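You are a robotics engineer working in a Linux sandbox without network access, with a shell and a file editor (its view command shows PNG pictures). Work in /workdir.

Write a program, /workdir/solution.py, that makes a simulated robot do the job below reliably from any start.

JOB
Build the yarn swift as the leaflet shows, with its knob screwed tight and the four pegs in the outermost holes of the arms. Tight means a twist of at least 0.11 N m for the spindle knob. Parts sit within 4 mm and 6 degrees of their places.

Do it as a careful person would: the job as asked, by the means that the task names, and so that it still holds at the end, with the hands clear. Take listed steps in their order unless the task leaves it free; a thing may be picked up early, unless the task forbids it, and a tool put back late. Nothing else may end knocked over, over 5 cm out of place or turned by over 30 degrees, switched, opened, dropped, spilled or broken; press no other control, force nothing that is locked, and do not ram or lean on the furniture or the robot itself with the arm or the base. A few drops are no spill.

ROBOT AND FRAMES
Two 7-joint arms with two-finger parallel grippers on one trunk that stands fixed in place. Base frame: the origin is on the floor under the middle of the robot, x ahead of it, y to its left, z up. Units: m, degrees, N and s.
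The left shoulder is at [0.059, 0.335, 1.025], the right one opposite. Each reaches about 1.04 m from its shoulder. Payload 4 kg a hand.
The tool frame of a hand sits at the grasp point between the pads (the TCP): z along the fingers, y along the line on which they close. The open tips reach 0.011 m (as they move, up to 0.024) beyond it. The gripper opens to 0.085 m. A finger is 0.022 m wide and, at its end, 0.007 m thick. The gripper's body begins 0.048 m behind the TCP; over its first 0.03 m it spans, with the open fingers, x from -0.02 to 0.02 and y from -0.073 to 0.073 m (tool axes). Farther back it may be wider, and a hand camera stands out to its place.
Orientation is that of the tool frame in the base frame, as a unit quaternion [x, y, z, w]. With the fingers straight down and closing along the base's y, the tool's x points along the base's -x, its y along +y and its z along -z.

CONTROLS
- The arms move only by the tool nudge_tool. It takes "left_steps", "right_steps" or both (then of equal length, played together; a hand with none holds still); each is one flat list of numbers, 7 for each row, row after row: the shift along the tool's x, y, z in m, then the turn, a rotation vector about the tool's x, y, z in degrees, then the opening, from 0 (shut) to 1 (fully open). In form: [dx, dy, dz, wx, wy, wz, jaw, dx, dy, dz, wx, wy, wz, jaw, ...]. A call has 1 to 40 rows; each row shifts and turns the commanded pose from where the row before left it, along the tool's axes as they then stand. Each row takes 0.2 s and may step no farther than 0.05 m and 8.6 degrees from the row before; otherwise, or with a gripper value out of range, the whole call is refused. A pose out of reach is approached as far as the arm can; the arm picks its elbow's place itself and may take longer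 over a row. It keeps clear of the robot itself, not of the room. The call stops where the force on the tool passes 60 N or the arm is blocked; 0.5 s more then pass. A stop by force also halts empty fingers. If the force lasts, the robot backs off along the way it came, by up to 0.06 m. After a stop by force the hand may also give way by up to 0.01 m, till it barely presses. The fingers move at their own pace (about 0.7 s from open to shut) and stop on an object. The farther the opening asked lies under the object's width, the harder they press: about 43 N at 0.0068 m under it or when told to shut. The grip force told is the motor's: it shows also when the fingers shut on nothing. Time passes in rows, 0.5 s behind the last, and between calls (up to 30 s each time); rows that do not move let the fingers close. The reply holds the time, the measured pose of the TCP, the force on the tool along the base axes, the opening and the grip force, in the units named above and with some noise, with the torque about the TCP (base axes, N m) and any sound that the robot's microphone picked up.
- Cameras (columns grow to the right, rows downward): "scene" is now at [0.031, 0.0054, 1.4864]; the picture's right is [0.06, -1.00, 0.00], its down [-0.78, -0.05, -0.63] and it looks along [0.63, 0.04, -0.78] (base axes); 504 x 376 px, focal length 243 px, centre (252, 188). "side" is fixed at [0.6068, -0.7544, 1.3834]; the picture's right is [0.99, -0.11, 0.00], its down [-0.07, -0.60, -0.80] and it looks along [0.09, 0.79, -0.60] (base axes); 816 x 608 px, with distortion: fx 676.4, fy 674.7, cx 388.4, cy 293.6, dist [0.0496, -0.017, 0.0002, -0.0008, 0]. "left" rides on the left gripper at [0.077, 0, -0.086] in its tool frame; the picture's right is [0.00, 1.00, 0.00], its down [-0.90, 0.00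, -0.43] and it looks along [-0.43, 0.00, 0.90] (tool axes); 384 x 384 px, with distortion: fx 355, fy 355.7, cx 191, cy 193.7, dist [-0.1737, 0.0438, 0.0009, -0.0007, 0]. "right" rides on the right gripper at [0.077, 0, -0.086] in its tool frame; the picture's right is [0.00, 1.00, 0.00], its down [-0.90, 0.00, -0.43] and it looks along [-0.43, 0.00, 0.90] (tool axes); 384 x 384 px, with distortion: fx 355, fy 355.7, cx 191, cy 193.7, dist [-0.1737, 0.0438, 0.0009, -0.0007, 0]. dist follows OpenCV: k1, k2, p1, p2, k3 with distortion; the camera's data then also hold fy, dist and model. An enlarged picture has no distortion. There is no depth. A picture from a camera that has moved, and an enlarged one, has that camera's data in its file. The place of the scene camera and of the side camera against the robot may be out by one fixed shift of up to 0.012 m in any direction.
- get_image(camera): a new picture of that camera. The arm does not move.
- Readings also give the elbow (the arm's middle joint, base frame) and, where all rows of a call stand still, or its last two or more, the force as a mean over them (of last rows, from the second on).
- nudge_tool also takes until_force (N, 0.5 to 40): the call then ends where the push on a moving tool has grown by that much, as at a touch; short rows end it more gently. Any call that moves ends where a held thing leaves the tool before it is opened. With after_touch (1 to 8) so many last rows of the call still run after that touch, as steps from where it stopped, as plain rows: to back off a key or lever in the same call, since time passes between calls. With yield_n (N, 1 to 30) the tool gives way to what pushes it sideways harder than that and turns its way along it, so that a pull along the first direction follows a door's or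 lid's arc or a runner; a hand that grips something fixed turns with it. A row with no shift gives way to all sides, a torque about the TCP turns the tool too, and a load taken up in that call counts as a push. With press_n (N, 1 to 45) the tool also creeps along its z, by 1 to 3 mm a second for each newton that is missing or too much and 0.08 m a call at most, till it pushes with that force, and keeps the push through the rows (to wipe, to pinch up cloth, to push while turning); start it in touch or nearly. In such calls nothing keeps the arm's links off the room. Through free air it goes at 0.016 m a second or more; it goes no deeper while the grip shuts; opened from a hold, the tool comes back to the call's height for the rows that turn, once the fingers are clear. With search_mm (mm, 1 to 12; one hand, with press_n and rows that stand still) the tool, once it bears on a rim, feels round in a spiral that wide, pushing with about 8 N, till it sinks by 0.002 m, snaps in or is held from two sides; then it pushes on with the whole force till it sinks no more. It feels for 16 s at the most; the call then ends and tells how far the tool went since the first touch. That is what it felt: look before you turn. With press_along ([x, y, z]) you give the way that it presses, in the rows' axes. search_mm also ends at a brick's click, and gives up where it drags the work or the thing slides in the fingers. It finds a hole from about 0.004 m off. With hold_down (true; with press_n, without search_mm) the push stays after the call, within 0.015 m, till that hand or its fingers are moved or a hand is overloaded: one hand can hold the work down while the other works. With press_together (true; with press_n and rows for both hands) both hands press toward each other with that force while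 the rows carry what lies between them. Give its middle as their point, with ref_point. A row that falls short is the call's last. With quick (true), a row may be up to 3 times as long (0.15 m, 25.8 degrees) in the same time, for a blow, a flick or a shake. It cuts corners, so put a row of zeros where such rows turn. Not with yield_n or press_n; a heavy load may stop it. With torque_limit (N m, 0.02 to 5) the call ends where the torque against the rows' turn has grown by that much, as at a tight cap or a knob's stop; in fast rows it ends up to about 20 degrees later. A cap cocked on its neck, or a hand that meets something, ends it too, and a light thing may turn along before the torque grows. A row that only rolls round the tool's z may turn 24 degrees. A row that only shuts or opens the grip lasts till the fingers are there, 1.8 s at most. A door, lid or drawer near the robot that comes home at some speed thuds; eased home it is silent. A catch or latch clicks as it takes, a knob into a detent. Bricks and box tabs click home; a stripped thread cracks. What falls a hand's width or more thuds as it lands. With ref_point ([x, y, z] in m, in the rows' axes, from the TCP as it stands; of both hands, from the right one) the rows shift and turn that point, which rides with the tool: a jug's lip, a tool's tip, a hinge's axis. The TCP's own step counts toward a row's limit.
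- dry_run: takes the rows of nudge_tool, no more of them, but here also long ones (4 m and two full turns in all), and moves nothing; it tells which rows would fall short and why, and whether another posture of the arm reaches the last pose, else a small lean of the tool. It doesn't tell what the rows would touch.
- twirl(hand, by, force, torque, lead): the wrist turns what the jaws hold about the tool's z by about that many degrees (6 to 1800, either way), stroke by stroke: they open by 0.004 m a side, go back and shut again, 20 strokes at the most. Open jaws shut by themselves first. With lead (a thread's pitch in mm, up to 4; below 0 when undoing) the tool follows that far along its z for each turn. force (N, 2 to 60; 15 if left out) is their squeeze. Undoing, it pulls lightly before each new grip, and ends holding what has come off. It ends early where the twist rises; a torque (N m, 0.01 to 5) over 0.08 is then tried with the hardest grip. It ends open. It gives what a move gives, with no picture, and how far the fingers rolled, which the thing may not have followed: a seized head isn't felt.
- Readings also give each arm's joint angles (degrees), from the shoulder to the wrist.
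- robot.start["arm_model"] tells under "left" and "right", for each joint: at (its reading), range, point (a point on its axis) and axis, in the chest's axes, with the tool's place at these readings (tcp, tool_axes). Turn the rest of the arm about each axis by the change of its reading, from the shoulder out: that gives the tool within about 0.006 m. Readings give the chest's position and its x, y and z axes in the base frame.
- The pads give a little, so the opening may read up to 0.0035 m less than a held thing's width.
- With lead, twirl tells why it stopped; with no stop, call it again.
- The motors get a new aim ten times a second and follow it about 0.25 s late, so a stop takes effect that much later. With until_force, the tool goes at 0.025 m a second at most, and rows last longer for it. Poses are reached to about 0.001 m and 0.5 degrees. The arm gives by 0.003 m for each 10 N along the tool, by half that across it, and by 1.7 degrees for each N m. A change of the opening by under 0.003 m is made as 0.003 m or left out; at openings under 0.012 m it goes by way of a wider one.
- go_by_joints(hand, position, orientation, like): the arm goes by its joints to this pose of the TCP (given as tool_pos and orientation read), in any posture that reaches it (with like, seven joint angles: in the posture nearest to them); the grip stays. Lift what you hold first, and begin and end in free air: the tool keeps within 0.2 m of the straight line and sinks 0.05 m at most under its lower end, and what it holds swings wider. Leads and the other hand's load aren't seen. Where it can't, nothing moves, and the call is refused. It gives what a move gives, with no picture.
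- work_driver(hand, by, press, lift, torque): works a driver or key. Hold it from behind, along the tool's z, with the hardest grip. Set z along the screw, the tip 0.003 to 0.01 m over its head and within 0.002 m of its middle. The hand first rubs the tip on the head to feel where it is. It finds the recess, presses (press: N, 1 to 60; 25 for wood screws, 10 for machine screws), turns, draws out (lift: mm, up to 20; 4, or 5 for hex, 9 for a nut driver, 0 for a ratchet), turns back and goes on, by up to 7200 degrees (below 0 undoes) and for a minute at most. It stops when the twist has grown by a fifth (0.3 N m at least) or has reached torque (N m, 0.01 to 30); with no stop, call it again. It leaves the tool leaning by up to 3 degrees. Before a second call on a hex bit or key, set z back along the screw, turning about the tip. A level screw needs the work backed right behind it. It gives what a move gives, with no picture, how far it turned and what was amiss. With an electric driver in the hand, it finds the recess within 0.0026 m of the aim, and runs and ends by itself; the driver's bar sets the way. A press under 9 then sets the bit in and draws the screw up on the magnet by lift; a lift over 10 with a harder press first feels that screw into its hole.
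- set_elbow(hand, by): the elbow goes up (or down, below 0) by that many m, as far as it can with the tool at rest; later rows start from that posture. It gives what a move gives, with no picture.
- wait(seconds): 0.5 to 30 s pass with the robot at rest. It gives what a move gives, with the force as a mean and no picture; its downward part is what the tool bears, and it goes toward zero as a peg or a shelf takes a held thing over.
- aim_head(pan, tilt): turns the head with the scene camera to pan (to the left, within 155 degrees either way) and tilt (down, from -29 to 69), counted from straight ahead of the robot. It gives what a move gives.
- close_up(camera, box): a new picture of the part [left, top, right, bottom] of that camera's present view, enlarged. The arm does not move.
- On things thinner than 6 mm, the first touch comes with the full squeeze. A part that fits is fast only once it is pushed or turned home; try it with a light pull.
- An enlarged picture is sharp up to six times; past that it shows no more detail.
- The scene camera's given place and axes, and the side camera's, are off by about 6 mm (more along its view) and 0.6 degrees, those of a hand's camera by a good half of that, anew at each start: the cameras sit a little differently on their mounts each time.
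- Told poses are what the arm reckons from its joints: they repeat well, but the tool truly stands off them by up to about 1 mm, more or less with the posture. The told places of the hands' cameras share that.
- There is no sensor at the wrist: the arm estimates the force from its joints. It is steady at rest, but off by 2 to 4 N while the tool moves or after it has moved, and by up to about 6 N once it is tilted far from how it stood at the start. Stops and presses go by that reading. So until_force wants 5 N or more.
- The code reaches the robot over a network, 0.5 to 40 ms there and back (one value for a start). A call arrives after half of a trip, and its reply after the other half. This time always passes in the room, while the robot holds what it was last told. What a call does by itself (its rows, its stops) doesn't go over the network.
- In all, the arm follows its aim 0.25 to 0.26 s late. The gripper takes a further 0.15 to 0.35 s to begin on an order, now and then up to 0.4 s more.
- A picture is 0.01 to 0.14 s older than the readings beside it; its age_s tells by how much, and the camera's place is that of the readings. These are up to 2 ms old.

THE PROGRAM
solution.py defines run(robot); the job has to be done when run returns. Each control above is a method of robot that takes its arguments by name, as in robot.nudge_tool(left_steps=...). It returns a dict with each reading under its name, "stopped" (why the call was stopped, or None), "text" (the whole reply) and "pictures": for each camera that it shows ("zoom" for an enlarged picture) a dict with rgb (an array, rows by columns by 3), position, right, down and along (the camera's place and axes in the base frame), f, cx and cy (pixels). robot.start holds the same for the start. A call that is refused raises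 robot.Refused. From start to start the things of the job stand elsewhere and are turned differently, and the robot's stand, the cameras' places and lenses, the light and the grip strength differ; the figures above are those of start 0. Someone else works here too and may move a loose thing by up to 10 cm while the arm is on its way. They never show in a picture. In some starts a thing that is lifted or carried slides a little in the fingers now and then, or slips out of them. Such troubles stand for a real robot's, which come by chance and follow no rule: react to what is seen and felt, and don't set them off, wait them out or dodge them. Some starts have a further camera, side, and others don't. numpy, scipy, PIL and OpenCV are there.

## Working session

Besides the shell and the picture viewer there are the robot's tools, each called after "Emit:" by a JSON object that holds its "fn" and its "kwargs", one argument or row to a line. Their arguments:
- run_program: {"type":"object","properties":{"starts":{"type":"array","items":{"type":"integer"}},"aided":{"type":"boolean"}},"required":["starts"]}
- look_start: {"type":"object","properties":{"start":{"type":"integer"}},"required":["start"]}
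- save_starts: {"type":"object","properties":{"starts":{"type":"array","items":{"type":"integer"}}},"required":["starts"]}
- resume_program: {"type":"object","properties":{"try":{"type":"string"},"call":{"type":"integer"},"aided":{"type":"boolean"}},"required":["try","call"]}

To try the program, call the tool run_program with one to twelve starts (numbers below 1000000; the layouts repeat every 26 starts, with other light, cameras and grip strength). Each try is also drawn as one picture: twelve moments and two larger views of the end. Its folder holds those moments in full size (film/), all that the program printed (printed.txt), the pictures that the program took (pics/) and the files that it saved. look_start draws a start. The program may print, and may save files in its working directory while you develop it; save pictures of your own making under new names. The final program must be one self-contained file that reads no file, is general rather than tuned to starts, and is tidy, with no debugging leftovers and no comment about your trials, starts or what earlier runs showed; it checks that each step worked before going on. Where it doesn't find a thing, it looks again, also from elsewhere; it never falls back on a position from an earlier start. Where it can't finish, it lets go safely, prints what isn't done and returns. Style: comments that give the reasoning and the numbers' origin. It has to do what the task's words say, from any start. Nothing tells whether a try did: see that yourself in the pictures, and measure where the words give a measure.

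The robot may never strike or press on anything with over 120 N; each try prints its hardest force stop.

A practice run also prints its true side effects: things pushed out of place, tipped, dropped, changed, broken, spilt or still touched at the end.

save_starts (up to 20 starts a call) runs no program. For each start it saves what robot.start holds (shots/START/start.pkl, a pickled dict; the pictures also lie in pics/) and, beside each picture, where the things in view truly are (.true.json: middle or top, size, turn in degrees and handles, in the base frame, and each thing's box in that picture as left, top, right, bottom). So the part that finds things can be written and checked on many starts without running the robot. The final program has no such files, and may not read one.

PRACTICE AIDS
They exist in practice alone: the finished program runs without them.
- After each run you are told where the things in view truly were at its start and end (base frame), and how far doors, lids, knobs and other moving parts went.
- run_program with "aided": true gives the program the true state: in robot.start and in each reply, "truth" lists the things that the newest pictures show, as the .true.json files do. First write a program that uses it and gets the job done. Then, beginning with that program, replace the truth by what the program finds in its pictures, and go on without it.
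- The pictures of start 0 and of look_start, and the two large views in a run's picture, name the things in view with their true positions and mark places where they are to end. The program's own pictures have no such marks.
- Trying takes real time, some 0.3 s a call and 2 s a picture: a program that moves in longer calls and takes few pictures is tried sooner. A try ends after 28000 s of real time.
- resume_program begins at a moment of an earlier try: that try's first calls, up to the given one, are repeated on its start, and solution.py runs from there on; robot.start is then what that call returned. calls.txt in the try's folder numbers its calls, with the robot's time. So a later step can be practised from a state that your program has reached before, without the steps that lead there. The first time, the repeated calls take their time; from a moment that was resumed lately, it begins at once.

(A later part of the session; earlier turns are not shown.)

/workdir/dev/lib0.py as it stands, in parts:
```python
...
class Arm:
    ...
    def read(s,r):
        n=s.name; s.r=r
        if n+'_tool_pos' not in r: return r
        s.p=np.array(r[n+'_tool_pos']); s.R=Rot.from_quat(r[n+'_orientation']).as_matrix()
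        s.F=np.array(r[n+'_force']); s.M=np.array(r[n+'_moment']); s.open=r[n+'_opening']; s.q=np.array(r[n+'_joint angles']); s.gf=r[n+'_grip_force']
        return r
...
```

View /workdir/pics/m.png

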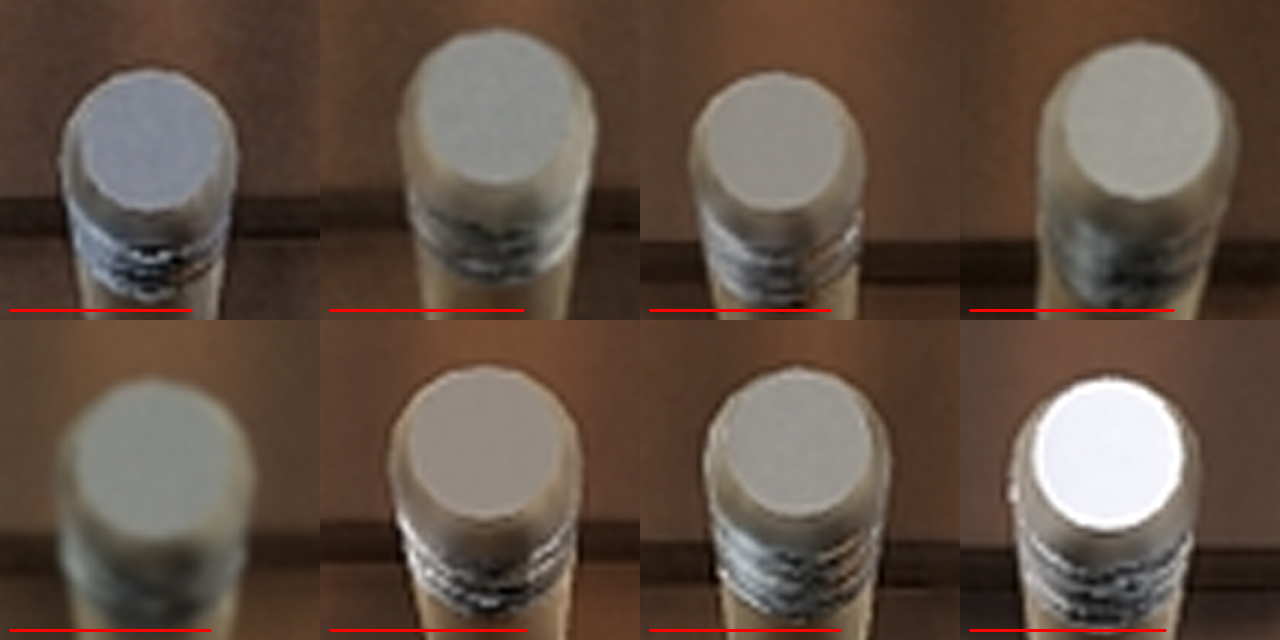

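```bash
cd /workdir/src && cat > a_parts.py <<'E'
"""Builds the yarn swift in the order of its leaflet.

Spindle foot, cross foot, spacer, washer, arm with its notch up, arm with its notch down, washer,
knob, four pegs. Every part goes through the same round: find it by its colour from above, fit a
model of its edges to closer pictures, grip it where the hand has room, measure how it lies in the
fingers, and measure its place on the swift with the same camera, so that the camera's errors
cancel. Lengths are in metres and angles in degrees.
"""
import cv2
import numpy as np
from scipy.spatial.transform import Rotation

X, Y, Z = np.eye(3)
TABLE = 0.74    # height at which the search for parts begins; each part's own is then measured


class Trouble(Exception):
    """A step did not work out; it may be tried again."""


# ---------------------------------------------------------------------------------- geometry

def turn(vector):
    return Rotation.from_rotvec(vector, degrees=True).as_matrix()


def turn_vector(matrix):
    return Rotation.from_matrix(matrix).as_rotvec(degrees=True)


def norm(vectors):
    return np.linalg.norm(vectors, axis=-1)


def unit(vectors):
    return vectors / (norm(vectors)[..., None] + 1e-12)


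def wrap(angle, period):
    return (angle + period / 2) % period - period / 2


def bearing(vector):
    return np.degrees(np.arctan2(vector[1], vector[0]))


def heading(angle):
    return turn(angle * Z) @ X


def between(a, b):
    """The shortest turn that takes direction a to direction b."""
    axis = np.cross(a, b)
    return turn(unit(axis) * np.degrees(np.arctan2(norm(axis), a @ b)))


def tool_axes(azimuth, lean):
    """Fingers down, the camera's side facing azimuth, the fingertips leaning that way by lean."""
    return turn(azimuth * Z) @ turn(-lean * Y) @ np.diag([1.0, -1.0, -1.0])


class Pose:
    """A place p and axes R (as columns)."""

    def __init__(self, p, R=np.eye(3)):
        self.p, self.R = np.array(p, float), R

    def __mul__(self, other):
        return Pose(self.outer(other.p), self.R @ other.R)

    def inverse(self):
        return Pose(-self.p @ self.R, self.R.T)

    def outer(self, points):
        return np.asarray(points) @ self.R.T + self.p

    def inner(self, points):
        return (np.asarray(points) - self.p) @ self.R

    def shifted(self, by):
        return Pose(self.p + by, self.R)

    def turned(self, matrix, about):
        return Pose(about + matrix @ (self.p - about), matrix @ self.R)


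def lattice(low, high, pitch):
    axes = [np.linspace(a, b, int(np.ceil((b - a) / pitch)) + 1) for a, b in zip(low, high)]
    return np.stack(np.meshgrid(*axes, indexing='ij'), -1).reshape(-1, len(axes))


# ------------------------------------------------------------------------------ edge models
# An edge sample is a row: point (3), tangent (3), whether it shows (0 or 1), and which side is
# the brighter one (+1 or -1, or 0 where that depends on the background).

def line(a, b, count, shows=True, side=0):
    a, b = np.array(a, float), np.array(b, float)
    points = a + (np.arange(count)[:, None] + 0.5) / count * (b - a)
    return np.column_stack([points, np.tile([*unit(b - a), shows, side], (count, 1))])


def spokes(count):
    angles = (np.arange(count) + 0.5) * 2 * np.pi / count
    return np.column_stack([np.cos(angles), np.sin(angles), np.zeros(count)])


def circle(centre, radius, count, shows=True):
    out = spokes(count)
    return np.column_stack([centre + radius * out, np.cross(Z, out), np.ones(count) * shows,
                            np.zeros(count)])


def rim(eye, height, up, radius, fillet, count):
    """The rim at the upper (up = 1) or lower end of a cylinder round the z axis.

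    A sharp rim shows unless both of its faces look away. A rounded one shows only as an outline,
    which lies one fillet radius off the fillet's centre line, square to the line of sight.
    """
    out = spokes(count)
    edges = circle((height - up * fillet) * Z, radius - fillet, count)
    sight = eye - edges[:, :3]
    cap, wall = up * sight[:, 2] > 0, (sight * out).sum(1) > fillet
    edges[:, 6] = cap != wall if fillet else cap | wall
    across = unit(np.cross(edges[:, 3:6], sight))
    edges[:, :3] += fillet * across * np.sign(across @ (up * Z) + (across * out).sum(1))[:, None]
    return edges


def flanks(eye, low, high, radius, count):
    """The two straight outlines of a cylinder round the z axis."""
    distance = max(norm(eye[:2]), radius)
    half = np.degrees(np.arccos(radius / distance))
    feet = [radius * heading(bearing(eye) + s * half) for s in (1, -1)]
    return np.vstack([line(f + low * Z, f + high * Z, count, half > 20) for f in feet])


def placed(edges, pose):
    return np.column_stack([pose.outer(edges[:, :3]), edges[:, 3:6] @ pose.R.T, edges[:, 6:]])


# ------------------------------------------------------------------------------------ parts
# The sizes are those of the kit, measured in close pictures and by the gripper's opening.

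class Bar:
    """A wooden bar: x along it, z toward the open side of the half lap in its middle."""
    HOLE = 0.0048

    def __init__(self, name, colour, length, width, height, holes=()):
        self.name, self.colour, self.holes = name, colour, holes
        self.length, self.width, self.height = length, width, height
        self.half = np.array([length, width, height]) / 2
        self.body = lattice(-self.half, self.half, 0.006)

    def edges(self, eye):
        a, b, c = self.half
        up = 1 if eye[2] > 0 else -1
        edges = []
        for s in (1, -1):
            # Where a side face is in sight, the outline is that face's far edge.
            level = -up if s * eye[1] > b else up
            for end in (1, -1):
                edges.append(line([end * (b + 0.002), s * b, level * c],
                                  [end * (a - 0.002), s * b, level * c], int(a / 0.005)))
            middle = min(level * c, 0)
            edges.append(line([0.003 - b, s * b, middle], [b - 0.003, s * b, middle], 6))
            level = -up if s * eye[0] > a else up
            edges.append(line([s * a, 0.003 - b, level * c], [s * a, b - 0.003, level * c], 10))
            edges.append(line([s * b, 0.003 - b, c], [s * b, b - 0.003, c], 8, up > 0))
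        for x in self.holes:
            edges.append(circle([x, 0, up * c if x else min(up * c, 0)], self.HOLE, 14 if x else 24))
        return np.vstack(edges)


class Round:
    """A turned part: z along its axis, upward as it is built in."""

    def __init__(self, name, colour, width, height, bore=0.0, fillet=0.0, tenon=0.0):
        self.name, self.colour, self.width, self.height = name, colour, width, height
        self.bore, self.fillet, self.tenon = bore, fillet, tenon
        self.half = np.array([width, width, height]) / 2
        levels = lattice([-height / 2], [height / 2], 0.006) * Z
        self.body = (levels[:, None] + np.vstack([spokes(20), spokes(8) / 2]) * width / 2
                     ).reshape(-1, 3)

    def edges(self, eye):
        radius, _, c = self.half
        edges = [rim(eye, c, 1, radius, self.fillet, 48), rim(eye, -c, -1, radius, 0, 48),
                 flanks(eye, -c, c - self.fillet, radius, int(self.height / 0.004))]
        if self.bore:
            # Both mouths of the bore; the far one as far as it shows through the near one.
            near = np.sign(eye[2]) * (c - 0.0005)
            far = circle(-near * Z, self.bore, 24)
            through = far[:, :3] + (eye - far[:, :3]) * 2 * near / (eye[2] + near)
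            far[:, 6] = norm(through[:, :2]) < self.bore
            edges += [circle(near * Z, self.bore, 24, abs(eye[2]) > c), far]
        return np.vstack(edges)


class Tip:
    """The spindle's end: a flat of 6.2 mm, chamfered out to the 8 mm thread."""

    @staticmethod
    def edges(eye):
        return np.vstack([circle(0 * Z, 0.0031, 32), rim(eye, -0.002, 1, 0.004, 0.0002, 32)])


FOOT = Bar('spindle foot', 'dark wood', 0.26, 0.036, 0.024)
CROSS = Bar('cross foot', 'dark wood', 0.26, 0.036, 0.024, holes=(0,))
ARM = Bar('arm', 'light wood', 0.34, 0.030, 0.018,
          holes=(0, 0.095, -0.095, 0.125, -0.125, 0.155, -0.155))
RACK = Bar('peg rack', 'light wood', 0.21, 0.030, 0.017)
SPACER = Round('spacer', 'dark wood', 0.034, 0.030, bore=0.0046)
WASHER = Round('washer', 'white', 0.032, 0.006, bore=0.0046)
KNOB = Round('knob', 'black', 0.030, 0.022, fillet=0.002)
PEG = Round('peg', 'purple', 0.016, 0.074, fillet=0.002, tenon=0.016)
SPINDLE = 0.086    # the spindle's tip over the middle of its foot
FOOT.body = np.vstack([FOOT.body, lattice([-0.003, -0.003, 0], [0.003, 0.003, SPINDLE], 0.006)])


class Part:
    def __init__(self, kind, pose):
        self.kind, self.pose = kind, pose

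    @property
    def axis(self):
        return self.pose.R[:, 2]

    @property
    def yaw(self):
        return bearing(self.pose.R[:, 0])

    @property
    def points(self):
        return self.pose.outer(self.kind.body)


# ---------------------------------------------------------------------------------- gripper

CAMERA = Pose([0.077, 0, -0.086], turn(-25.5 * Y) @ turn(90 * Z))    # as stated, in the tool frame
WIDEST = 0.085


def reach(opening):
    """How far the fingertips stand out beyond the TCP. They swing on links of 57 mm."""
    return 0.024 - 0.0572 + np.sqrt(0.0572 ** 2 - (opening / 2 - 0.006) ** 2)


def finger_boxes(opening):
    """Pad, its backing and the links of both fingers, as (low corner, high corner)."""
    w, e = opening / 2, reach(opening)
    one = np.array([[[-0.011, w, e - 0.0375], [0.011, w + 0.007, e]],
                    [[-0.011, w + 0.004, e - 0.0375], [0.011, w + 0.014, e - 0.009]],
                    [[-0.02, w, e - 0.075], [0.02, w + 0.031, e - 0.036]]])
    return np.vstack([one, np.sort(one * [1, -1, 1], axis=1)])


# The gripper's body, the wrist with the box on its back, and the camera.
BODY_BOXES = np.array([[[-0.02, -0.073, -0.078], [0.02, 0.073, -0.048]],
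                       [[-0.04, -0.066, -0.10], [0.04, 0.066, -0.07]],
                       [[-0.065, -0.05, -0.30], [0.06, 0.05, -0.10]],
                       [[0.05, -0.024, -0.125], [0.10, 0.024, -0.075]]])


def pad_edges(opening):
    """What the hand's own camera sees of the pads: the grey side of each, and its far outline."""
    e = reach(opening)
    root, tip = e - 0.0375, e - 0.0037    # the rounded corners hide the last 3.7 mm
    edges = []
    for s in (1, -1):
        face, inner, outer = s * (opening / 2 + np.array([0, 0.00155, 0.0066]))
        a, b = inner + s * 0.0008, outer - s * 0.0008
        edges += [line([0.011, inner, e - 0.007], [0.011, inner, root + 0.002], 20, side=s),
                  line([0.011, outer, e - 0.02], [0.011, outer, root + 0.004], 10, side=-s),
                  line([0.011, a, tip], [0.011, b, tip], 12),
                  line([0.011, a, root], [0.011, b, root], 8, side=s),
                  line([-0.011, face, e - 0.007], [-0.011, face, root + 0.001], 20, side=-s),
                  line([-0.011, face + s * 0.0005, root], [-0.011, face + s * 0.003, root], 8,
                       side=-s)]
    return np.vstack(edges)
E
cat > b_vision.py <<'E'


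# ----------------------------------------------------------------------------------- vision

# Colours as (log G, log R/G, log B/G) less those of the table top in the same picture, which
# takes out exposure and colour cast. They are medians over many pictures; second entries are the
# same surface in shade. Brightness scatters four to five times as much as hue.
COLOURS = [('table', (0, 0, 0)), ('table', (-0.45, 0, 0)),
           ('floor', (-0.45, 0.11, 0.03)),
           ('light wood', (-0.25, 0.17, -0.23)), ('light wood', (-0.55, 0.2, -0.28)),
           ('dark wood', (-1.0, 0.27, -0.14)), ('dark wood', (-1.45, 0.22, -0.08)),
           ('white', (0.15, -0.07, 0.13)), ('white', (-0.15, -0.07, 0.13)),
           ('purple', (-0.85, 0.39, 0.7)), ('purple', (-1.4, 0.33, 0.6)),
           ('board', (-0.85, -0.13, 0.21)),
           ('black', (-1.4, -0.07, 0.19))]
COLOUR_SCATTER = np.array([0.22, 0.045, 0.06])


class View:
    """An undistorted picture from a hand's camera, with that camera's place."""

    def __init__(self, picture, tool, mount, opening, held=None):
        self.rgb = picture['rgb'].astype(np.float32)
        self.focal = picture['f']
        self.centre = np.array([picture['cx'], picture['cy']]) - 0.5
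        self.size = np.array(self.rgb.shape[1::-1])
        self.tool, self.camera, self.opening, self.held = tool, tool * mount, opening, held
        self.labels = None

    def project(self, points):
        q = self.camera.inner(points)
        return self.focal * q[..., :2] / np.maximum(q[..., 2:], 1e-3) + self.centre

    def framed(self, points, margin=3):
        pixels = self.project(points)
        return ((pixels > margin) & (pixels < self.size - 1 - margin)).all(-1)

    def hidden(self, points, by_held=True):
        """Which points lie behind the fingers, or behind what they hold."""
        blocks = [(self.tool, low - 0.0005, high + 0.0005)
                  for low, high in finger_boxes(self.opening)]
        if self.held and by_held:
            half = self.held.kind.half + 0.001
            blocks.append((self.tool * self.held.pose, -half, half))
        result = np.zeros(len(points), bool)
        for frame, low, high in blocks:
            eye = frame.inner(self.camera.p)
            sight = frame.inner(points) - eye + 1e-9
            a, b = (low - eye) / sight, (high - eye) / sight
            enters, leaves = np.minimum(a, b).max(1), np.maximum(a, b).min(1)
            result |= (enters < np.minimum(leaves, 1)) & (leaves > 0)
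        return result

    def mask(self, colour):
        """The pixels that show the given colour; for None, those not covered by the fingers."""
        if self.labels is None:
            grid = np.indices(self.rgb.shape[:2]).reshape(2, -1).T[:, ::-1]
            rays = np.column_stack([(grid - self.centre) / self.focal, np.ones(len(grid))])
            free = ~self.hidden(self.camera.outer(rays)).reshape(self.rgb.shape[:2])
            self.free = cv2.erode(free.astype(np.uint8), np.ones((5, 5))) > 0
            red, green, blue = np.log(cv2.GaussianBlur(self.rgb, (0, 0), 0.7) + 4).transpose(2, 0, 1)
            tone = np.dstack([green, red - green, blue - green])
            # From above, the table makes up most of the brighter half of a picture.
            tone -= np.median(tone[self.free & (green > np.median(green[self.free]))], 0)
            self.labels = np.argmin([norm((tone - c) / COLOUR_SCATTER) for _, c in COLOURS], 0)
        wanted = np.array([colour in (name, None) for name, _ in COLOURS])
        return (wanted[self.labels] & self.free).astype(np.float32)

    def from_above(self, image, plane, pitch, shape):
        """Resamples an image of this view onto a grid that starts at the origin of plane."""
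        local = self.camera.inverse() * plane
        lens = np.array([[self.focal, 0, self.centre[0]], [0, self.focal, self.centre[1]], Z])
        warp = lens @ np.column_stack([local.R[:, :2] * pitch, local.p])
        return cv2.warpPerspective(image, warp, shape, flags=cv2.INTER_LINEAR | cv2.WARP_INVERSE_MAP)

    def across(self, edges, span):
        """Edge strength along each sample's normal, in half pixels from -span to span."""
        pixels = self.project(edges[:, :3])
        along = unit(self.project(edges[:, :3] + 1e-4 * edges[:, 3:6]) - pixels)
        normal = along[:, ::-1] * [-1, 1]
        steps = np.arange(-span - 1, span + 1.1, 0.5)
        profile = 0
        for aside in (-1.5, 0, 1.5):
            q = np.float32((pixels + aside * along)[:, None] + steps[:, None] * normal[:, None])
            profile += cv2.remap(self.rgb, q[..., 0], q[..., 1], cv2.INTER_CUBIC,
                                 borderMode=cv2.BORDER_REPLICATE) / 3
        change = profile[:, 4:] - profile[:, :-4]
        level = (profile[:, 4:] + profile[:, :-4]).mean(2) / 2
        side = edges[:, 7:]
        strength = np.where(side == 0, norm(change) / np.sqrt(3), change.mean(2) * side).clip(0)
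        return pixels, normal, strength, strength / (level + 20)


def fit(views, model, scatter, usable):
    """Fits a model's edges to pictures.

    model(x, view) gives the edge samples for the parameters x, which are expected within about
    scatter of zero; usable(points, view) tells which samples are in sight. Returns x and the
    support: the share of samples that end on a clear edge.
    """
    scatter = np.array(scatter, float)
    random = np.random.default_rng(0)
    u = np.zeros(len(scatter))    # x in units of scatter
    for search in (1.0, 0.25, 0, 0):
        samples, slopes, slack = [], [], []
        for view in views:
            edges = model(u * scatter, view)
            keep = (edges[:, 6] > 0) & view.framed(edges[:, :3]) & usable(edges[:, :3], view)
            if keep.any():
                pixels, normal, *_ = view.across(edges[keep], 0)
                moved = [view.project(model(u * scatter + step, view)[keep, :3]) - pixels
                         for step in 0.01 * np.diag(scatter)]
                slopes.append(100 * (np.array(moved) * normal).sum(2).T)
                samples.append((view, edges[keep]))
                # Rims are polygons and corners a little rounded: 0.25 mm of slack, or a pixel.
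                slack.append(np.maximum(1, 0.00025 * view.focal / norm(edges[keep, :3] - view.camera.p)))
        if sum(map(len, slack)) < 16:
            return u * scatter, 0.0
        slopes, slack = np.vstack(slopes), np.concatenate(slack)
        sway = np.percentile(norm(slopes), 80)
        span = int(np.clip(3 * search * sway, 3 * slack.max() + 1, 80))
        strength, contrast = map(np.vstack, zip(*[v.across(e, span)[2:] for v, e in samples]))
        step = best_step(contrast, slopes, u, search, sway, random) if search else 0 * u
        offsets, clear = nearest_edges(strength, contrast, slopes @ step, slack)
        for _ in range(6):    # least squares in which stray edges lose their weight
            weight = clear * (2 / slack / (1 + (1.5 * (offsets - slopes @ step) / slack) ** 2)) ** 2
            step = np.linalg.solve(slopes.T * weight @ slopes + np.eye(len(u)),
                                   slopes.T @ (weight * offsets) - u)
        u = u + step
    return u * scatter, np.mean((abs(offsets - slopes @ step) < slack) & (clear > 0.25))


def best_step(contrast, slopes, u, search, sway, random):
    """A random search, from coarse to fine, for the step that puts most samples on edges."""
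    count, width = contrast.shape
    best = np.zeros((1, len(u)))
    for spread in search * 1.3 * 0.45 ** np.arange(5):
        score = cv2.GaussianBlur(np.float32(contrast.clip(0, 0.25)), (0, 1),
                                 max(1.5, 0.3 * spread * sway))
        score = np.pad(score / (score.max() + 1e-6), ((0, 0), (1, 1)))
        tries = best[random.integers(len(best), size=1200)]
        tries = np.vstack([best, tries + spread * random.standard_normal(tries.shape)])
        columns = np.rint(2 * tries @ slopes.T + (width + 1) / 2).astype(int).clip(0, width + 1)
        merit = score[np.arange(count), columns].mean(1) - 0.004 * ((u + tries) ** 2).sum(1)
        best = tries[np.argsort(-merit)[:20]]
    return best[0]


def nearest_edges(strength, contrast, expected, slack):
    """For each sample, where the strong edge next to its expected offset lies, and how clear."""
    rows, last = np.arange(len(strength)), strength.shape[1] - 1
    offsets = (np.arange(last + 1) - last / 2) / 2
    peaks = np.zeros_like(strength)
    peaks[:, 1:-1] = strength[:, 1:-1] * (strength[:, 1:-1] >= np.maximum(strength[:, :-2], strength[:, 2:]))
    near = np.exp(-0.5 * ((offsets - expected[:, None]) / (1.5 * slack[:, None])) ** 2)
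    at = (peaks * near).argmax(1).clip(1, last - 1)
    a, b, c = (strength[rows, at + i] for i in (-1, 0, 1))
    fraction = ((c - a) / np.maximum(2 * b - a - c, 1e-6)).clip(-1, 1) / 4
    return offsets[at] + fraction, (contrast[rows, at] / 0.15).clip(0, 1) ** 2


def fit_pose(views, kind, guess, shift, tilt, frame=np.eye(3), held=False):
    """The pose of a part, and its support. The guess may be out by shift along the axes of frame
    and by tilt round them. A held part's pose is in the tool frame."""
    def pose(x):
        return Pose(guess.p + frame @ x[:3], turn(frame @ x[3:]) @ guess.R)

    def model(x, view):
        place = view.tool * pose(x) if held else pose(x)
        return placed(kind.edges(place.inner(view.camera.p)), place)

    scatter = np.concatenate([np.ones(3) * shift, np.ones(3) * tilt])
    x, support = fit(views, model, scatter, lambda points, view: ~view.hidden(points, not held))
    return pose(x), support


def fit_mount(views):
    """Where the camera truly sits on the hand, from how the finger pads look to it.

    It may be some 3 mm and 0.3 degrees off its stated place, and each opening 0.2 mm off its reading.
    """
    def mount(x):
        return Pose(CAMERA.p + x[:3], turn(x[3:6]) @ CAMERA.R)

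    def model(x, view):
        pads = pad_edges(view.opening + x[6 + views.index(view)])
        return placed(pads, view.camera * mount(x).inverse())

    x, support = fit(views, model, [0.003] * 3 + [0.3] * 3 + [0.0002] * len(views),
                     lambda points, view: True)
    return mount(x), support


def patches(view, colour, height, length, width, yaws, least):
    """Centres and yaws of patches of one colour and size, on a level plane at this height."""
    pitch = min(0.003, width / 8)
    count = int(0.66 / pitch)
    below = np.array([*view.camera.p[:2], height])
    inner = (round(length / pitch) | 1, round(width / pitch) | 1)
    outer = (inner[0] + 6, inner[1] + 6)
    share = np.prod(inner) / np.prod(outer)
    image = np.dstack([view.mask(colour), view.mask(None)])
    found = []
    for yaw in yaws:
        plane = Pose(below, turn(yaw * Z)) * Pose(-pitch * count / 2 * (X + Y))
        plan = view.from_above(image, plane, pitch, (count, count))
        inside, whole = cv2.blur(plan, inner), cv2.blur(plan, outer)
        around = (whole[..., 0] - share * inside[..., 0]) / (1 - share)
        # Filled with the colour and with little of it around; what is out of sight counts half.
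        score = (inside[..., 0] + (1 - inside[..., 1]) / 2 - around) * (inside[..., 1] > 0.55)
        rows, columns = np.nonzero((score > least) & (score >= cv2.dilate(score, np.ones((7, 7)))))
        found += [(score[r, c], plane.outer([c * pitch, r * pitch, 0]), yaw)
                  for r, c in zip(rows, columns)]
    kept = []
    for _, centre, yaw in sorted(found, key=lambda f: -f[0]):
        room = np.array([length, width]) * 0.75
        if not any((abs(Pose(c, turn(y * Z)).inner(centre)[:2]) < room).all() for c, y in kept):
            kept.append((centre, yaw))
    return kept
E
cat > ../dev/build.sh <<'E'
#!/bin/bash
cd /workdir; cat src/[a-z]_*.py > dev/sol.py
if [ -n "$1" ]; then cat dev/sol.py "$@" > solution.py; else cp dev/sol.py solution.py; fi
E
chmod +x ../dev/build.sh; cd ../dev; cat ../src/[a-z]_*.py > sol.py
cat > t5.py <<'E'
from sol import *; from data import *; import pickle,time
np.set_printoptions(precision=2,suppress=True,linewidth=170)
MM=pickle.load(open('mount3.pkl','rb')); out={}
def V(e,m=CAMERA,held=None): return View(e['pic'],Pose(e['p'],e['R']),m,e['open'],held)
if __name__=='__main__':
  for s in STARTS:
    L=log(s)
    for h in('left','right'):
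        t=time.time(); m,q=fit_mount([V(e) for e in L if e['hand']==h and e['tag']=='fingers']); out[s,h]=(m.p,m.R)
        print(s,h,(m.p-CAMERA.p-MM[s,h][:3])*1000,turn_vector(m.R@CAMERA.R.T)-MM[s,h][3:],'%.2f %.2f'%(q,time.time()-t))
  pickle.dump(out,open('mount4.pkl','wb'))
E
python3 t5.py
```

```text
1 left [0.02 5.37 0.5 ] [ 0.02 -0.09  0.24] 0.32 0.08
1 right [-0.4  -4.74 -0.79] [0.1  0.34 0.14] 0.25 0.08
2 left [0.25 5.3  0.85] [ 0.06 -0.31  0.1 ] 0.28 0.08
2 right [ 0.08 -5.16 -3.07] [ 0.14 -0.22 -0.23] 0.27 0.07
5 left [ 0.11 -5.33  0.18] [-0.04 -0.07 -0.18] 0.28 0.07
5 right [0.25 5.55 1.15] [ 0.15 -0.34  0.24] 0.32 0.07
6 left [0.13 5.12 0.62] [-0.04 -0.17  0.1 ] 0.29 0.08
6 right [-0.18 -4.98  0.99] [ 0.01 -0.19  0.05] 0.24 0.08
8 left [-0.12  5.09  0.08] [-0.03  0.06 -0.02] 0.27 0.07
8 right [-0.47  4.99 -0.07] [-0.11  0.23  0.06] 0.23 0.07
9 left [0.18 5.06 0.56] [ 0.02 -0.16  0.  ] 0.31 0.07
9 right [-0.1  -5.2  -0.13] [ 0.08  0.14 -0.22] 0.27 0.07
11 left [0.16 5.   0.45] [-0.08 -0.15  0.06] 0.28 0.07
11 right [0.71 5.38 0.76] [ 0.2  -0.45  0.04] 0.27 0.07
15 left [0.2  4.93 0.65] [-0.1  -0.23  0.02] 0.27 0.08
15 right [ 0.79 -5.32  0.75] [-0.06 -0.46 -0.15] 0.30 0.09
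18 left [0.14 5.46 0.23] [-0.07 -0.05  0.39] 0.31 0.07
18 right [ 0.06 -4.86 -0.27] [0.07 0.04 0.08] 0.24 0.07
21 left [ 0.52 -4.98  0.66] [-0.02 -0.34  0.08] 0.26 0.07
21 right [-0.5   4.56 -1.15] [-0.15  0.47 -0.23] 0.24 0.07
```

```bash
cd /workdir/dev && sed -i 's/normal = along\[:, ::-1\] \* \[-1, 1\]/normal = along[:, ::-1] * [1, -1]/' ../src/b_vision.py && cat ../src/[a-z]_*.py > sol.py && python3 t5.py
```

```text
1 left [ 0.01 -0.    0.02] [ 0.   -0.02 -0.01] 0.93 0.11
1 right [-0.   -0.    0.02] [ 0.   -0.01 -0.  ] 0.99 0.09
2 left [-0.01  0.    0.02] [-0.01 -0.01  0.01] 0.97 0.09
2 right [-0.03 -0.02 -0.01] [ 0.    0.02 -0.01] 0.99 0.09
5 left [-0.   -0.02  0.02] [-0.01 -0.01 -0.  ] 0.93 0.19
5 right [-0.   -0.01  0.02] [ 0.01 -0.01 -0.01] 0.99 0.13
6 left [0.   0.01 0.01] [ 0.01 -0.    0.  ] 0.95 0.10
6 right [ 0.01 -0.01  0.  ] [-0.   -0.   -0.01] 0.99 0.11
8 left [ 0.01  0.15 -0.01] [0.04 0.   0.06] 0.98 0.14
8 right [ 0.   -0.01 -0.01] [ 0.   -0.   -0.01] 0.99 0.12
9 left [0.   0.04 0.03] [ 0.   -0.01  0.03] 0.96 0.08
9 right [0.   0.   0.02] [-0.   -0.01  0.  ] 0.98 0.08
11 left [-0.01 -0.    0.02] [-0. -0. -0.] 0.99 0.08
11 right [0.01 0.02 0.02] [-0.   -0.01  0.02] 0.99 0.10
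15 left [-0.   -0.01 -0.02] [ 0.    0.01 -0.  ] 0.99 0.09
15 right [0.02 0.02 0.03] [-0.   -0.02  0.02] 0.99 0.09
18 left [0.01 0.   0.02] [ 0.   -0.01 -0.  ] 0.99 0.07
18 right [0.01 0.01 0.  ] [0. 0. 0.] 0.99 0.08
21 left [ 0.02 -0.01  0.01] [ 0.   -0.01 -0.  ] 0.99 0.08
21 right [ 0.01 -0.02  0.01] [-0.   -0.01 -0.01] 0.99 0.07
```

```bash
cd /workdir/dev && python3 - <<'E'
import re
p='/workdir/src/b_vision.py'; s=open(p).read()
i=s.index('def patches(')
s=s[:i]+'''def patches(view, colour, heights, length, width, yaws):
    """Centres and yaws of footprints of one size that have this colour at all the heights."""
    pitch = min(0.003, width / 8)
    count = int(0.66 / pitch)
    inner = (round(length / pitch) | 1, round(width / pitch) | 1)
    outer = (inner[0] + 6, inner[1] + 6)
    share = np.prod(inner) / np.prod(outer)
    image = np.dstack([view.mask(colour), view.mask(None)])
    found = []
    for yaw in yaws:
        plane = Pose(view.camera.p * (X + Y), turn(yaw * Z)) * Pose(-pitch * count / 2 * (X + Y))
        plan = np.min([view.from_above(image, plane.shifted(h * Z), pitch, (count, count))
                       for h in heights], 0)
        inside, whole = cv2.blur(plan, inner), cv2.blur(plan, outer)
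        around = (whole[..., 0] - share * inside[..., 0]) / (1 - share)
        # Filled with the colour and with little of it around; what is out of sight counts half.
        score = (inside[..., 0] + (1 - inside[..., 1]) / 2 - around) * (inside[..., 1] > 0.6)
        rows, columns = np.nonzero((score > 0.35) & (score >= cv2.dilate(score, np.ones((7, 7)))))
        found += [(score[r, c], plane.outer([c * pitch, r * pitch, 0]), yaw)
                  for r, c in zip(rows, columns)]
    kept = []
    for _, centre, yaw in sorted(found, key=lambda f: -f[0]):
        room = np.array([length, width]) * 0.75
        if not any((abs(Pose(c, turn(y * Z)).inner(centre)[:2]) < room).all() for c, y in kept):
            kept.append((centre, yaw))
    return kept


def find(view, kind):
    """The parts of one kind that a view from high above shows."""
    found = []
    if isinstance(kind, Bar):
        for centre, yaw in patches(view, kind.colour, (TABLE + 0.008, TABLE + kind.height),
                                   kind.length, kind.width, range(0, 180, 3)):
            centre = centre + (TABLE + 0.004 + kind.height / 2) * Z
            found.append(max((fit_pose([view], kind, Pose(centre, turn(yaw * Z) @ turn(flip * X)),
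                                       [0.003, 0.002, 0.004], [0.5, 0.5, 1.5], turn(yaw * Z))
                              for flip in (0, 180)), key=lambda f: f[1]))
    else:
        bottom = TABLE + (0.022 if kind is PEG else 0.014 if kind is WASHER else 0.003)
        side = 0.85 * kind.width    # a square of about the circle's area
        for centre, _ in patches(view, kind.colour, (bottom + 0.003, bottom + kind.height - 0.003),
                                 side, side, [0]):
            guess = Pose(centre + (bottom + kind.height / 2) * Z)
            found.append(fit_pose([view], kind, guess, [0.002, 0.002, 0.003], [1, 1, 0.01]))
    return found
'''
open(p,'w').write(s)
E
cat ../src/[a-z]_*.py > sol.py
cat > t6.py <<'E'
from t5 import *; import collections
M=pickle.load(open('mount4.pkl','rb'))
def VV(s,e,held=None): return V(e,Pose(*M[s,e['hand']]),held)
NAMES={FOOT:'spindle foot',CROSS:'cross foot',ARM:'swift arm',SPACER:'spindle spacer',WASHER:'nylon washer',KNOB:'spindle knob',PEG:'yarn peg',RACK:'peg board'}
def tc(t,k):
    c=np.array(t['centre'])
    if k is FOOT: c[2]-=0.037
    if k is PEG: c[2]+=0.008
    if k is RACK: c+=[0,0.04,0.0035]
    return c
if __name__=='__main__':
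  R=collections.defaultdict(list); T=0
  for s in STARTS:
    for i,e in enumerate(log(s)):
        if e['tag']!='over': continue
        v=VV(s,e)
        for k,n in NAMES.items():
            t0=time.time(); f=find(v,k); T+=time.time()-t0; ts=[t for t in e['truth'] if t['name']==n]; hit=set()
            for p,q in f:
                d=[norm(tc(t,k)[:2]-p.p[:2]) for t in ts]
                if d and min(d)<0.008:
                    t=ts[int(np.argmin(d))]; hit.add(int(np.argmin(d))); R[k.name].append([*((p.p-tc(t,k))*1000),q,(p.R[2,2]>0)==(t['tilt']<90) if k is not CROSS else p.R[2,2]<0])
                    if q<0.6: print('weak',s,i,k.name,p.p*1000,'%.2f'%q)
                elif q>0.4: R['false '+k.name].append([0,0,0,q,0]); (k in(FOOT,CROSS)) or print('false',s,i,k.name,p.p*1000,'%.2f'%q)
            for j,t in enumerate(ts):
                P=Pose(tc(t,k),turn((t['yaw'] if k is not RACK else 0)*Z)).outer(k.body)
                if j not in hit and (v.framed(P)&~v.hidden(P)).mean()>0.8: print('missed',s,i,k.name,t['centre'])
  print('time per view',T/40)
  for k,r in R.items(): r=np.array(r); print('%-20s'%k,len(r),r.mean(0),r.std(0),abs(r[:,:3]).max(0),r[:,3].min().round(2),r[:,3].max().round(2))
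E
python3 t6.py
```

```text
false 1 0 spacer [678.35 222.57 755.89] 0.41
false 1 0 knob [457.86 260.74 752.93] 0.55
false 1 0 knob [478.76 145.38 756.1 ] 0.42
false 1 0 peg rack [760.31 288.35 753.95] 0.91
false 1 0 peg rack [626.77 363.89 740.35] 0.91
false 1 0 peg rack [844.28 353.42 740.11] 0.68
false 1 0 peg rack [585.84 296.77 753.93] 0.69
false 1 1 spacer [662.14  82.86 757.86] 0.42
false 1 1 washer [943.83 196.03 763.42] 0.41
false 1 1 knob [478.78 -22.49 755.36] 0.53
false 1 4 knob [ 468.89 -259.14  750.61] 0.41
false 1 4 knob [ 459.89 -160.68  752.25] 0.51
false 1 4 knob [ 456.41 -208.24  757.21] 0.41
false 1 5 knob [478.47  22.03 754.73] 0.42
false 1 5 knob [736.8  199.43 758.96] 0.50
false 2 0 knob [474.19 139.32 749.25] 0.50
false 2 0 knob [470.99 262.09 756.12] 0.48
false 2 0 peg rack [766.82 315.17 759.54] 0.91
false 2 0 peg rack [634.86 247.63 745.42] 0.85
false 2 0 peg rack [813.53 247.28 746.15] 0.79
false 2 0 peg rack [497.45 316.13 757.89] 0.53
false 2 1 spacer [705.42 -81.79 760.27] 0.46
false 2 1 knob [479.05 -23.44 757.34] 0.48
false 2 4 arm [ 786.79 -305.06  756.51] 0.45
false 2 4 spacer [705.08 -95.18 756.84] 0.41
false 2 4 knob [ 470.1  -259.36  753.74] 0.52
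false 2 5 washer [ 947.25 -188.77  756.53] 0.47
false 2 5 knob [700.27 150.02 757.1 ] 0.41
false 5 0 spacer [694.95 219.23 760.53] 0.47
false 5 0 knob [459.17 257.58 753.36] 0.47
false 5 0 knob [482.25 153.06 757.  ] 0.46
false 5 0 knob [461.13 161.88 752.22] 0.44
false 5 0 peg rack [761.48 357.17 742.7 ] 0.90
false 5 0 peg rack [628.07 284.12 755.1 ] 0.91
false 5 0 peg rack [851.31 291.82 756.91] 0.68
false 5 0 peg rack [582.3  350.73 744.26] 0.77
false 5 0 peg rack [483.23 350.28 745.36] 0.42
false 5 1 washer [914.64 -30.66 756.54] 0.44
false 5 4 arm [ 791.41 -255.85  752.02] 0.42
false 5 4 washer [ 904.74 -314.09  755.82] 0.52
false 5 4 washer [ 907.11 -224.07  757.92] 0.45
false 5 4 washer [ 906.88 -256.21  754.87] 0.47
false 5 4 washer [ 907.62 -198.34  756.87] 0.47
false 5 4 washer [912.36 -86.21 760.16] 0.45
false 5 4 washer [ 908.39 -161.78  757.69] 0.41
false 5 4 knob [ 466.11 -258.3   753.15] 0.54
false 5 4 knob [ 461.58 -162.72  752.31] 0.69
false 5 5 washer [959.99 -75.98 750.64] 0.48
false 5 5 washer [915.62  63.39 758.48] 0.50
false 5 5 knob [703.76 192.12 760.31] 0.42
false 6 0 spacer [628.36  95.06 754.84] 0.43
false 6 0 knob [469.52 264.03 755.06] 0.56
false 6 0 knob [472.64 138.34 750.65] 0.50
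false 6 0 knob [815.49 284.48 756.05] 0.43
false 6 0 peg rack [769.37 337.68 752.91] 0.88
false 6 0 peg rack [772.99 403.25 755.37] 0.79
false 6 0 peg rack [601.58 422.07 745.01] 0.71
false 6 0 peg rack [585.43 352.72 752.23] 0.68
false 6 1 washer [928.4  190.87 759.35] 0.45
false 6 1 knob [477.66 -19.49 753.92] 0.60
false 6 4 knob [ 475.66 -138.22  754.46] 0.53
false 6 4 knob [ 471.32 -260.32  755.21] 0.53
false 6 5 arm [ 676.57 -209.19  749.62] 0.42
false 6 5 washer [960.49 -64.31 757.31] 0.44
false 8 0 spacer [668.47  88.87 756.17] 0.43
false 8 0 washer [912.74  88.04 761.9 ] 0.50
false 8 0 washer [912.33 161.83 762.72] 0.48
false 8 0 knob [473.23 258.98 754.62] 0.45
false 8 0 peg rack [644.46 289.62 762.14] 0.91
false 8 0 peg rack [637.26 357.22 747.92] 0.90
false 8 0 peg rack [827.65 361.69 747.41] 0.77
false 8 0 peg rack [815.59 293.6  763.27] 0.81
false 8 1 spacer [704.14  80.07 758.83] 0.46
false 8 1 knob [479.53 -24.86 759.82] 0.58
false 8 4 knob [ 464.11 -258.77  751.11] 0.46
false 8 5 washer [914.51  41.12 756.3 ] 0.54
false 8 5 washer [ 978.31 -172.91  759.1 ] 0.52
false 8 5 knob [477.89  24.77 756.09] 0.59
false 9 0 spacer [705.68 176.83 758.7 ] 0.53
false 9 0 knob [461.33 261.04 752.24] 0.41
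false 9 0 knob [468.54 133.68 749.91] 0.50
false 9 0 knob [454.54 169.23 754.95] 0.57
false 9 0 peg rack [766.27 311.98 756.9 ] 0.91
false 9 0 peg rack [773.8  244.35 747.33] 0.81
false 9 0 peg rack [594.52 306.85 756.98] 0.67
false 9 0 peg rack [586.45 237.58 742.07] 0.72
false 9 1 washer [942.1   34.86 756.33] 0.59
false 9 1 washer [971.   119.39 754.18] 0.46
false 9 1 knob [478.26 -21.6  754.82] 0.67
false 9 4 arm [ 787.19 -305.46  755.76] 0.43
false 9 4 knob [ 470.51 -260.05  752.8 ] 0.50
false 9 5 spacer [667.07 -37.9  760.88] 0.42
false 9 5 washer [ 966.7  -175.62  757.95] 0.41
false 11 0 spacer [696.3   89.59 762.69] 0.49
false 11 0 spacer [596.53 175.21 758.64] 0.44
false 11 0 washer [909.45 331.71 762.39] 0.53
false 11 0 knob [460.02 258.78 751.12] 0.47
false 11 0 peg rack [619.77 398.53 753.88] 0.77
false 11 0 peg rack [723.03 467.46 753.1 ] 0.82
false 11 0 peg rack [794.63 397.84 755.84] 0.59
false 11 0 peg rack [886.6  468.21 751.81] 0.64
false 11 1 arm [ 664.31 -159.45  747.67] 0.50
false 11 1 spacer [942.94 188.03 758.59] 0.58
false 11 1 washer [920.81 -35.81 757.1 ] 0.45
false 11 1 washer [921.17  -9.65 755.57] 0.47
false 11 1 washer [914.8  155.74 758.07] 0.41
weak 11 1 washer [ 796.12 -229.11  758.74] 0.55
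false 11 1 knob [478.44 -21.54 755.9 ] 0.50
false 11 1 peg rack [ 674.41 -157.4   751.14] 0.82
false 11 1 peg rack [ 845.25 -157.27  750.87] 0.42
missed 11 1 peg rack [0.7, -0.195, 0.751]
false 11 4 knob [ 471.05 -258.13  754.47] 0.61
false 11 4 peg rack [ 673.8  -153.72  750.67] 0.74
missed 11 4 peg rack [0.7, -0.195, 0.751]
false 11 5 arm [ 608.43 -156.39  750.77] 0.52
false 11 5 spacer [659.88 108.52 760.15] 0.43
false 11 5 washer [918.24  57.23 756.6 ] 0.48
false 11 5 washer [918.92  31.01 756.59] 0.45
false 15 0 knob [470.86 259.71 754.9 ] 0.55
false 15 0 knob [476.43 136.38 750.89] 0.45
false 15 0 knob [803.93 327.92 755.53] 0.41
false 15 0 knob [843.3  325.54 755.6 ] 0.52
false 15 0 peg rack [682.84 305.78 755.71] 0.91
false 15 0 peg rack [765.72 363.09 739.75] 0.90
false 15 0 peg rack [858.18 293.57 753.9 ] 0.92
false 15 0 peg rack [585.13 371.67 739.36] 0.74
false 15 1 spacer [710.85  -9.59 761.23] 0.48
false 15 1 washer [968.44 114.85 755.66] 0.41
false 15 1 washer [921.01 -45.9  756.96] 0.45
false 15 1 washer [922.82 156.64 756.93] 0.42
false 15 1 knob [478.68 -21.84 755.97] 0.48
false 15 4 knob [ 470.06 -136.09  751.73] 0.56
false 15 4 knob [ 467.59 -261.18  753.14] 0.57
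false 15 5 washer [920.18  36.96 756.24] 0.57
false 15 5 washer [ 986.14 -190.59  752.92] 0.58
false 15 5 knob [478.03  18.7  755.64] 0.50
false 15 5 knob [753.29 197.66 759.13] 0.48
false 15 5 peg rack [ 764.2  -247.51  750.38] 0.41
false 18 0 spacer [678.65  77.57 761.  ] 0.57
false 18 0 spacer [712.56  79.26 758.07] 0.64
false 18 0 knob [463.55 259.69 753.1 ] 0.48
false 18 0 peg rack [775.96 368.65 742.72] 0.91
false 18 0 peg rack [769.76 299.6  756.55] 0.91
false 18 0 peg rack [596.95 369.18 739.71] 0.83
false 18 0 peg rack [595.77 299.57 756.67] 0.68
false 18 1 washer [981.88 111.43 758.58] 0.72
false 18 1 knob [478.88 -22.04 756.5 ] 0.54
weak 18 4 spacer [ 566.45 -341.97  757.93] 0.56
false 18 4 knob [ 462.6  -259.9   751.54] 0.46
false 18 5 spacer [829.14 225.97 760.73] 0.47
false 18 5 washer [ 997.37 -172.    757.64] 0.43
false 18 5 knob [478.08  20.28 756.8 ] 0.41
false 21 0 knob [476.88 140.66 749.86] 0.49
false 21 0 knob [461.19 258.23 753.78] 0.49
false 21 0 knob [593.19 303.27 754.97] 0.41
false 21 0 peg rack [803.97 343.4  748.82] 0.87
false 21 0 peg rack [639.23 416.11 752.37] 0.81
false 21 0 peg rack [815.7  409.99 752.84] 0.72
false 21 0 peg rack [637.26 335.76 748.67] 0.81
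false 21 1 washer [966.04 177.07 754.64] 0.45
false 21 1 washer [916.66 193.08 759.26] 0.46
false 21 1 knob [479.57 -21.07 755.03] 0.50
false 21 1 peg rack [ 807.82 -208.27  747.62] 0.50
false 21 4 knob [ 469.79 -259.89  751.01] 0.47
false 21 4 knob [ 464.72 -133.72  752.69] 0.41
false 21 5 arm [ 666.79 -207.02  750.49] 0.43
weak 21 5 spacer [ 560.73 -218.93  760.21] 0.46
false 21 5 spacer [713.57  86.91 757.18] 0.43
false 21 5 knob [477.85  22.89 753.83] 0.49
time per view 1.5919564008712768
false spindle foot   19 [0.   0.   0.   0.79 0.  ] [0.   0.   0.   0.17 0.  ] [0. 0. 0.] 0.44 1.0
cross foot           13 [ 0.3  -0.52  0.37  0.87  0.85] [1.48 1.98 5.26 0.11 0.36] [ 5.27  6.14 18.47] 0.61 1.0
arm                  20 [-0.37  0.3   0.12  0.94  0.95] [0.67 0.76 0.8  0.07 0.22] [2.28 1.73 2.45] 0.77 1.0
false spacer         19 [0.   0.   0.   0.47 0.  ] [0.   0.   0.   0.06 0.  ] [0. 0. 0.] 0.41 0.64
false knob           57 [0.  0.  0.  0.5 0. ] [0.   0.   0.   0.06 0.  ] [0. 0. 0.] 0.41 0.69
false peg rack       46 [0.   0.   0.   0.77 0.  ] [0.   0.   0.   0.14 0.  ] [0. 0. 0.] 0.41 0.92
spindle foot         23 [-0.    0.19 -0.82  0.95  0.39] [0.84 1.84 4.22 0.03 0.49] [ 1.94  5.23 11.39] 0.86 0.98
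false cross foot     28 [0.   0.   0.   0.83 0.  ] [0.   0.   0.   0.14 0.  ] [0. 0. 0.] 0.44 0.97
false washer         35 [0.   0.   0.   0.48 0.  ] [0.   0.   0.   0.06 0.  ] [0. 0. 0.] 0.41 0.72
spacer               11 [-1.53  0.12 -0.81  0.82  1.  ] [0.99 0.67 1.22 0.18 0.  ] [3.77 1.07 2.21] 0.46 0.98
washer               23 [-1.1   0.12  2.44  0.92  1.  ] [0.91 1.33 1.02 0.1  0.  ] [2.75 5.89 5.22] 0.55 1.0
knob                 10 [-1.39 -0.28 -4.55  0.89  1.  ] [1.06 0.85 0.87 0.08 0.  ] [3.11 1.77 5.94] 0.74 1.0
peg                  46 [-0.74 -0.07 -2.61  0.96  1.  ] [0.74 0.85 1.29 0.05 0.  ] [2.06 3.53 6.02] 0.67 1.0
peg rack             12 [-1.89  0.37 -0.84  0.82  0.08] [1.58 1.12 3.3  0.1  0.28] [5.36 2.59 6.23] 0.61 0.95
false arm            7 [0.   0.   0.   0.45 0.  ] [0.   0.   0.   0.04 0.  ] [0. 0. 0.] 0.42 0.52
```

```bash
cd /workdir/dev && python3 - <<'E'
p='/workdir/src/b_vision.py'; s=open(p).read()
s=s.replace('''    for _, centre, yaw in sorted(found, key=lambda f: -f[0]):
        room = np.array([length, width]) * 0.75
        if not any((abs(Pose(c, turn(y * Z)).inner(centre)[:2]) < room).all() for c, y in kept):
            kept.append((centre, yaw))''','''    for score, centre, yaw in sorted(found, key=lambda f: -f[0]):
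        room = np.array([length, width]) * 0.75
        if not any((abs(Pose(c, turn(y * Z)).inner(centre)[:2]) < room).all() for _, c, y in kept):
            kept.append((score, centre, yaw))''')
s=s.replace("for centre, yaw in patches(","for sc, centre, yaw in patches(").replace("for centre, _ in patches(","for sc, centre, _ in patches(")
s=s.replace("key=lambda f: f[1]))\n    else","key=lambda f: f[1])+(sc,))\n    else").replace("[1, 1, 0.01]))","[1, 1, 0.01])+(sc,))")
open('sol.py','w').write(open('/workdir/src/a_parts.py').read()+s)
E
cat > t7.py <<'E'
from t6 import *
R=collections.defaultdict(list)
for s in STARTS:
    for i,e in enumerate(log(s)):
        if not(e['tag']=='over' or e['tag'].endswith('put')): continue
        v=VV(s,e)
        for k in(CROSS,ARM,SPACER,WASHER,KNOB,PEG):
            if e['tag']!='over' and isinstance(k,Bar): continue
            ts=[t for t in e['truth'] if t['name']==NAMES[k] or (k is CROSS and t['name']=='spindle foot')]
            for p,q,sc in find(v,k):
                d=[norm(np.array(t['centre'])[:2]-p.p[:2]) for t in ts]; ok=bool(d) and min(d)<0.012
                if not 0.49<p.p[0]<0.89: continue
                row=[sc,q]; n=k.name
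                if k is CROSS and ok:
                    top=Pose(p.p*(X+Y)+Z*(TABLE+.027),turn(bearing(p.R[:,0])*Z)); g=v.rgb.mean(2); n=ts[int(np.argmin(d))]['name']
                    pl=v.from_above(g,top*Pose([-.06,-.012,0]),.001,(121,25)); row.append(cv2.blur(pl,(4,4))[8:17,56:65].min()/np.median(pl))
                R[n,ok].append(row)
for k in sorted(R):
    r=np.array(R[k]); print(k,len(r),'score',np.percentile(r[:,0],[0,10,50,90,100]),'sup',np.percentile(r[:,1],[0,10,50,90,100]),'prod',np.percentile(r[:,0]*r[:,1],[0,10,90,100]),np.sort(r[:,2]) if r.shape[1]>2 else '')
E
python3 t7.py
```

```text
('arm', np.False_) 15 score [0.35 0.36 0.38 0.46 0.52] sup [0.19 0.22 0.4  0.48 0.52] prod [0.07 0.08 0.22 0.26] 
('arm', np.True_) 20 score [0.72 0.79 0.82 0.86 0.89] sup [0.77 0.85 0.97 1.   1.  ] prod [0.66 0.68 0.84 0.86] 
('cross foot', np.False_) 15 score [0.36 0.36 0.43 0.65 0.69] sup [0.17 0.18 0.32 0.62 0.66] prod [0.06 0.06 0.4  0.46] 
('cross foot', np.True_) 14 score [0.41 0.69 0.88 0.92 0.96] sup [0.61 0.67 0.87 0.99 1.  ] prod [0.25 0.54 0.88 0.91] [0.07 0.08 0.1  0.1  0.1  0.12 0.14 0.14 0.15 0.16 0.25 0.25 0.98 1.32]
('knob', np.False_) 161 score [0.35 0.37 0.45 0.64 0.71] sup [0.   0.12 0.26 0.38 0.57] prod [0.   0.04 0.19 0.25] 
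('knob', np.True_) 32 score [0.5  0.69 0.8  0.84 0.86] sup [0.74 0.86 0.91 0.97 1.  ] prod [0.46 0.58 0.78 0.82] 
('peg', np.False_) 5 score [0.37 0.39 0.46 0.66 0.67] sup [0.38 0.38 0.39 0.42 0.43] prod [0.14 0.15 0.27 0.29] 
('peg', np.True_) 90 score [0.36 0.59 0.78 0.83 0.85] sup [0.67 0.94 0.99 1.   1.  ] prod [0.34 0.53 0.82 0.84] 
('spacer', np.False_) 418 score [0.36 0.42 0.58 0.74 0.9 ] sup [0.05 0.12 0.21 0.35 0.64] prod [0.02 0.07 0.2  0.35] 
('spacer', np.True_) 28 score [0.67 0.76 0.8  0.84 0.89] sup [0.46 0.56 0.97 0.98 1.  ] prod [0.31 0.49 0.79 0.81] 
('spindle foot', np.True_) 22 score [0.65 0.81 0.86 0.89 0.9 ] sup [0.86 0.86 0.9  0.94 0.97] prod [0.63 0.69 0.81 0.82] [0.   0.49 0.49 0.49 0.5  0.5  0.54 0.57 0.59 0.62 0.63 0.63 0.64 0.66 0.66 0.67 0.67 0.7  0.73 0.75 0.82 0.84]
('washer', np.False_) 136 score [0.35 0.37 0.5  0.69 0.82] sup [0.   0.   0.   0.08 0.19] prod [0.   0.   0.04 0.07] 
('washer', np.True_) 77 score [0.38 0.66 0.72 0.8  0.81] sup [0.55 0.82 0.91 1.   1.  ] prod [0.22 0.59 0.76 0.79] 
```

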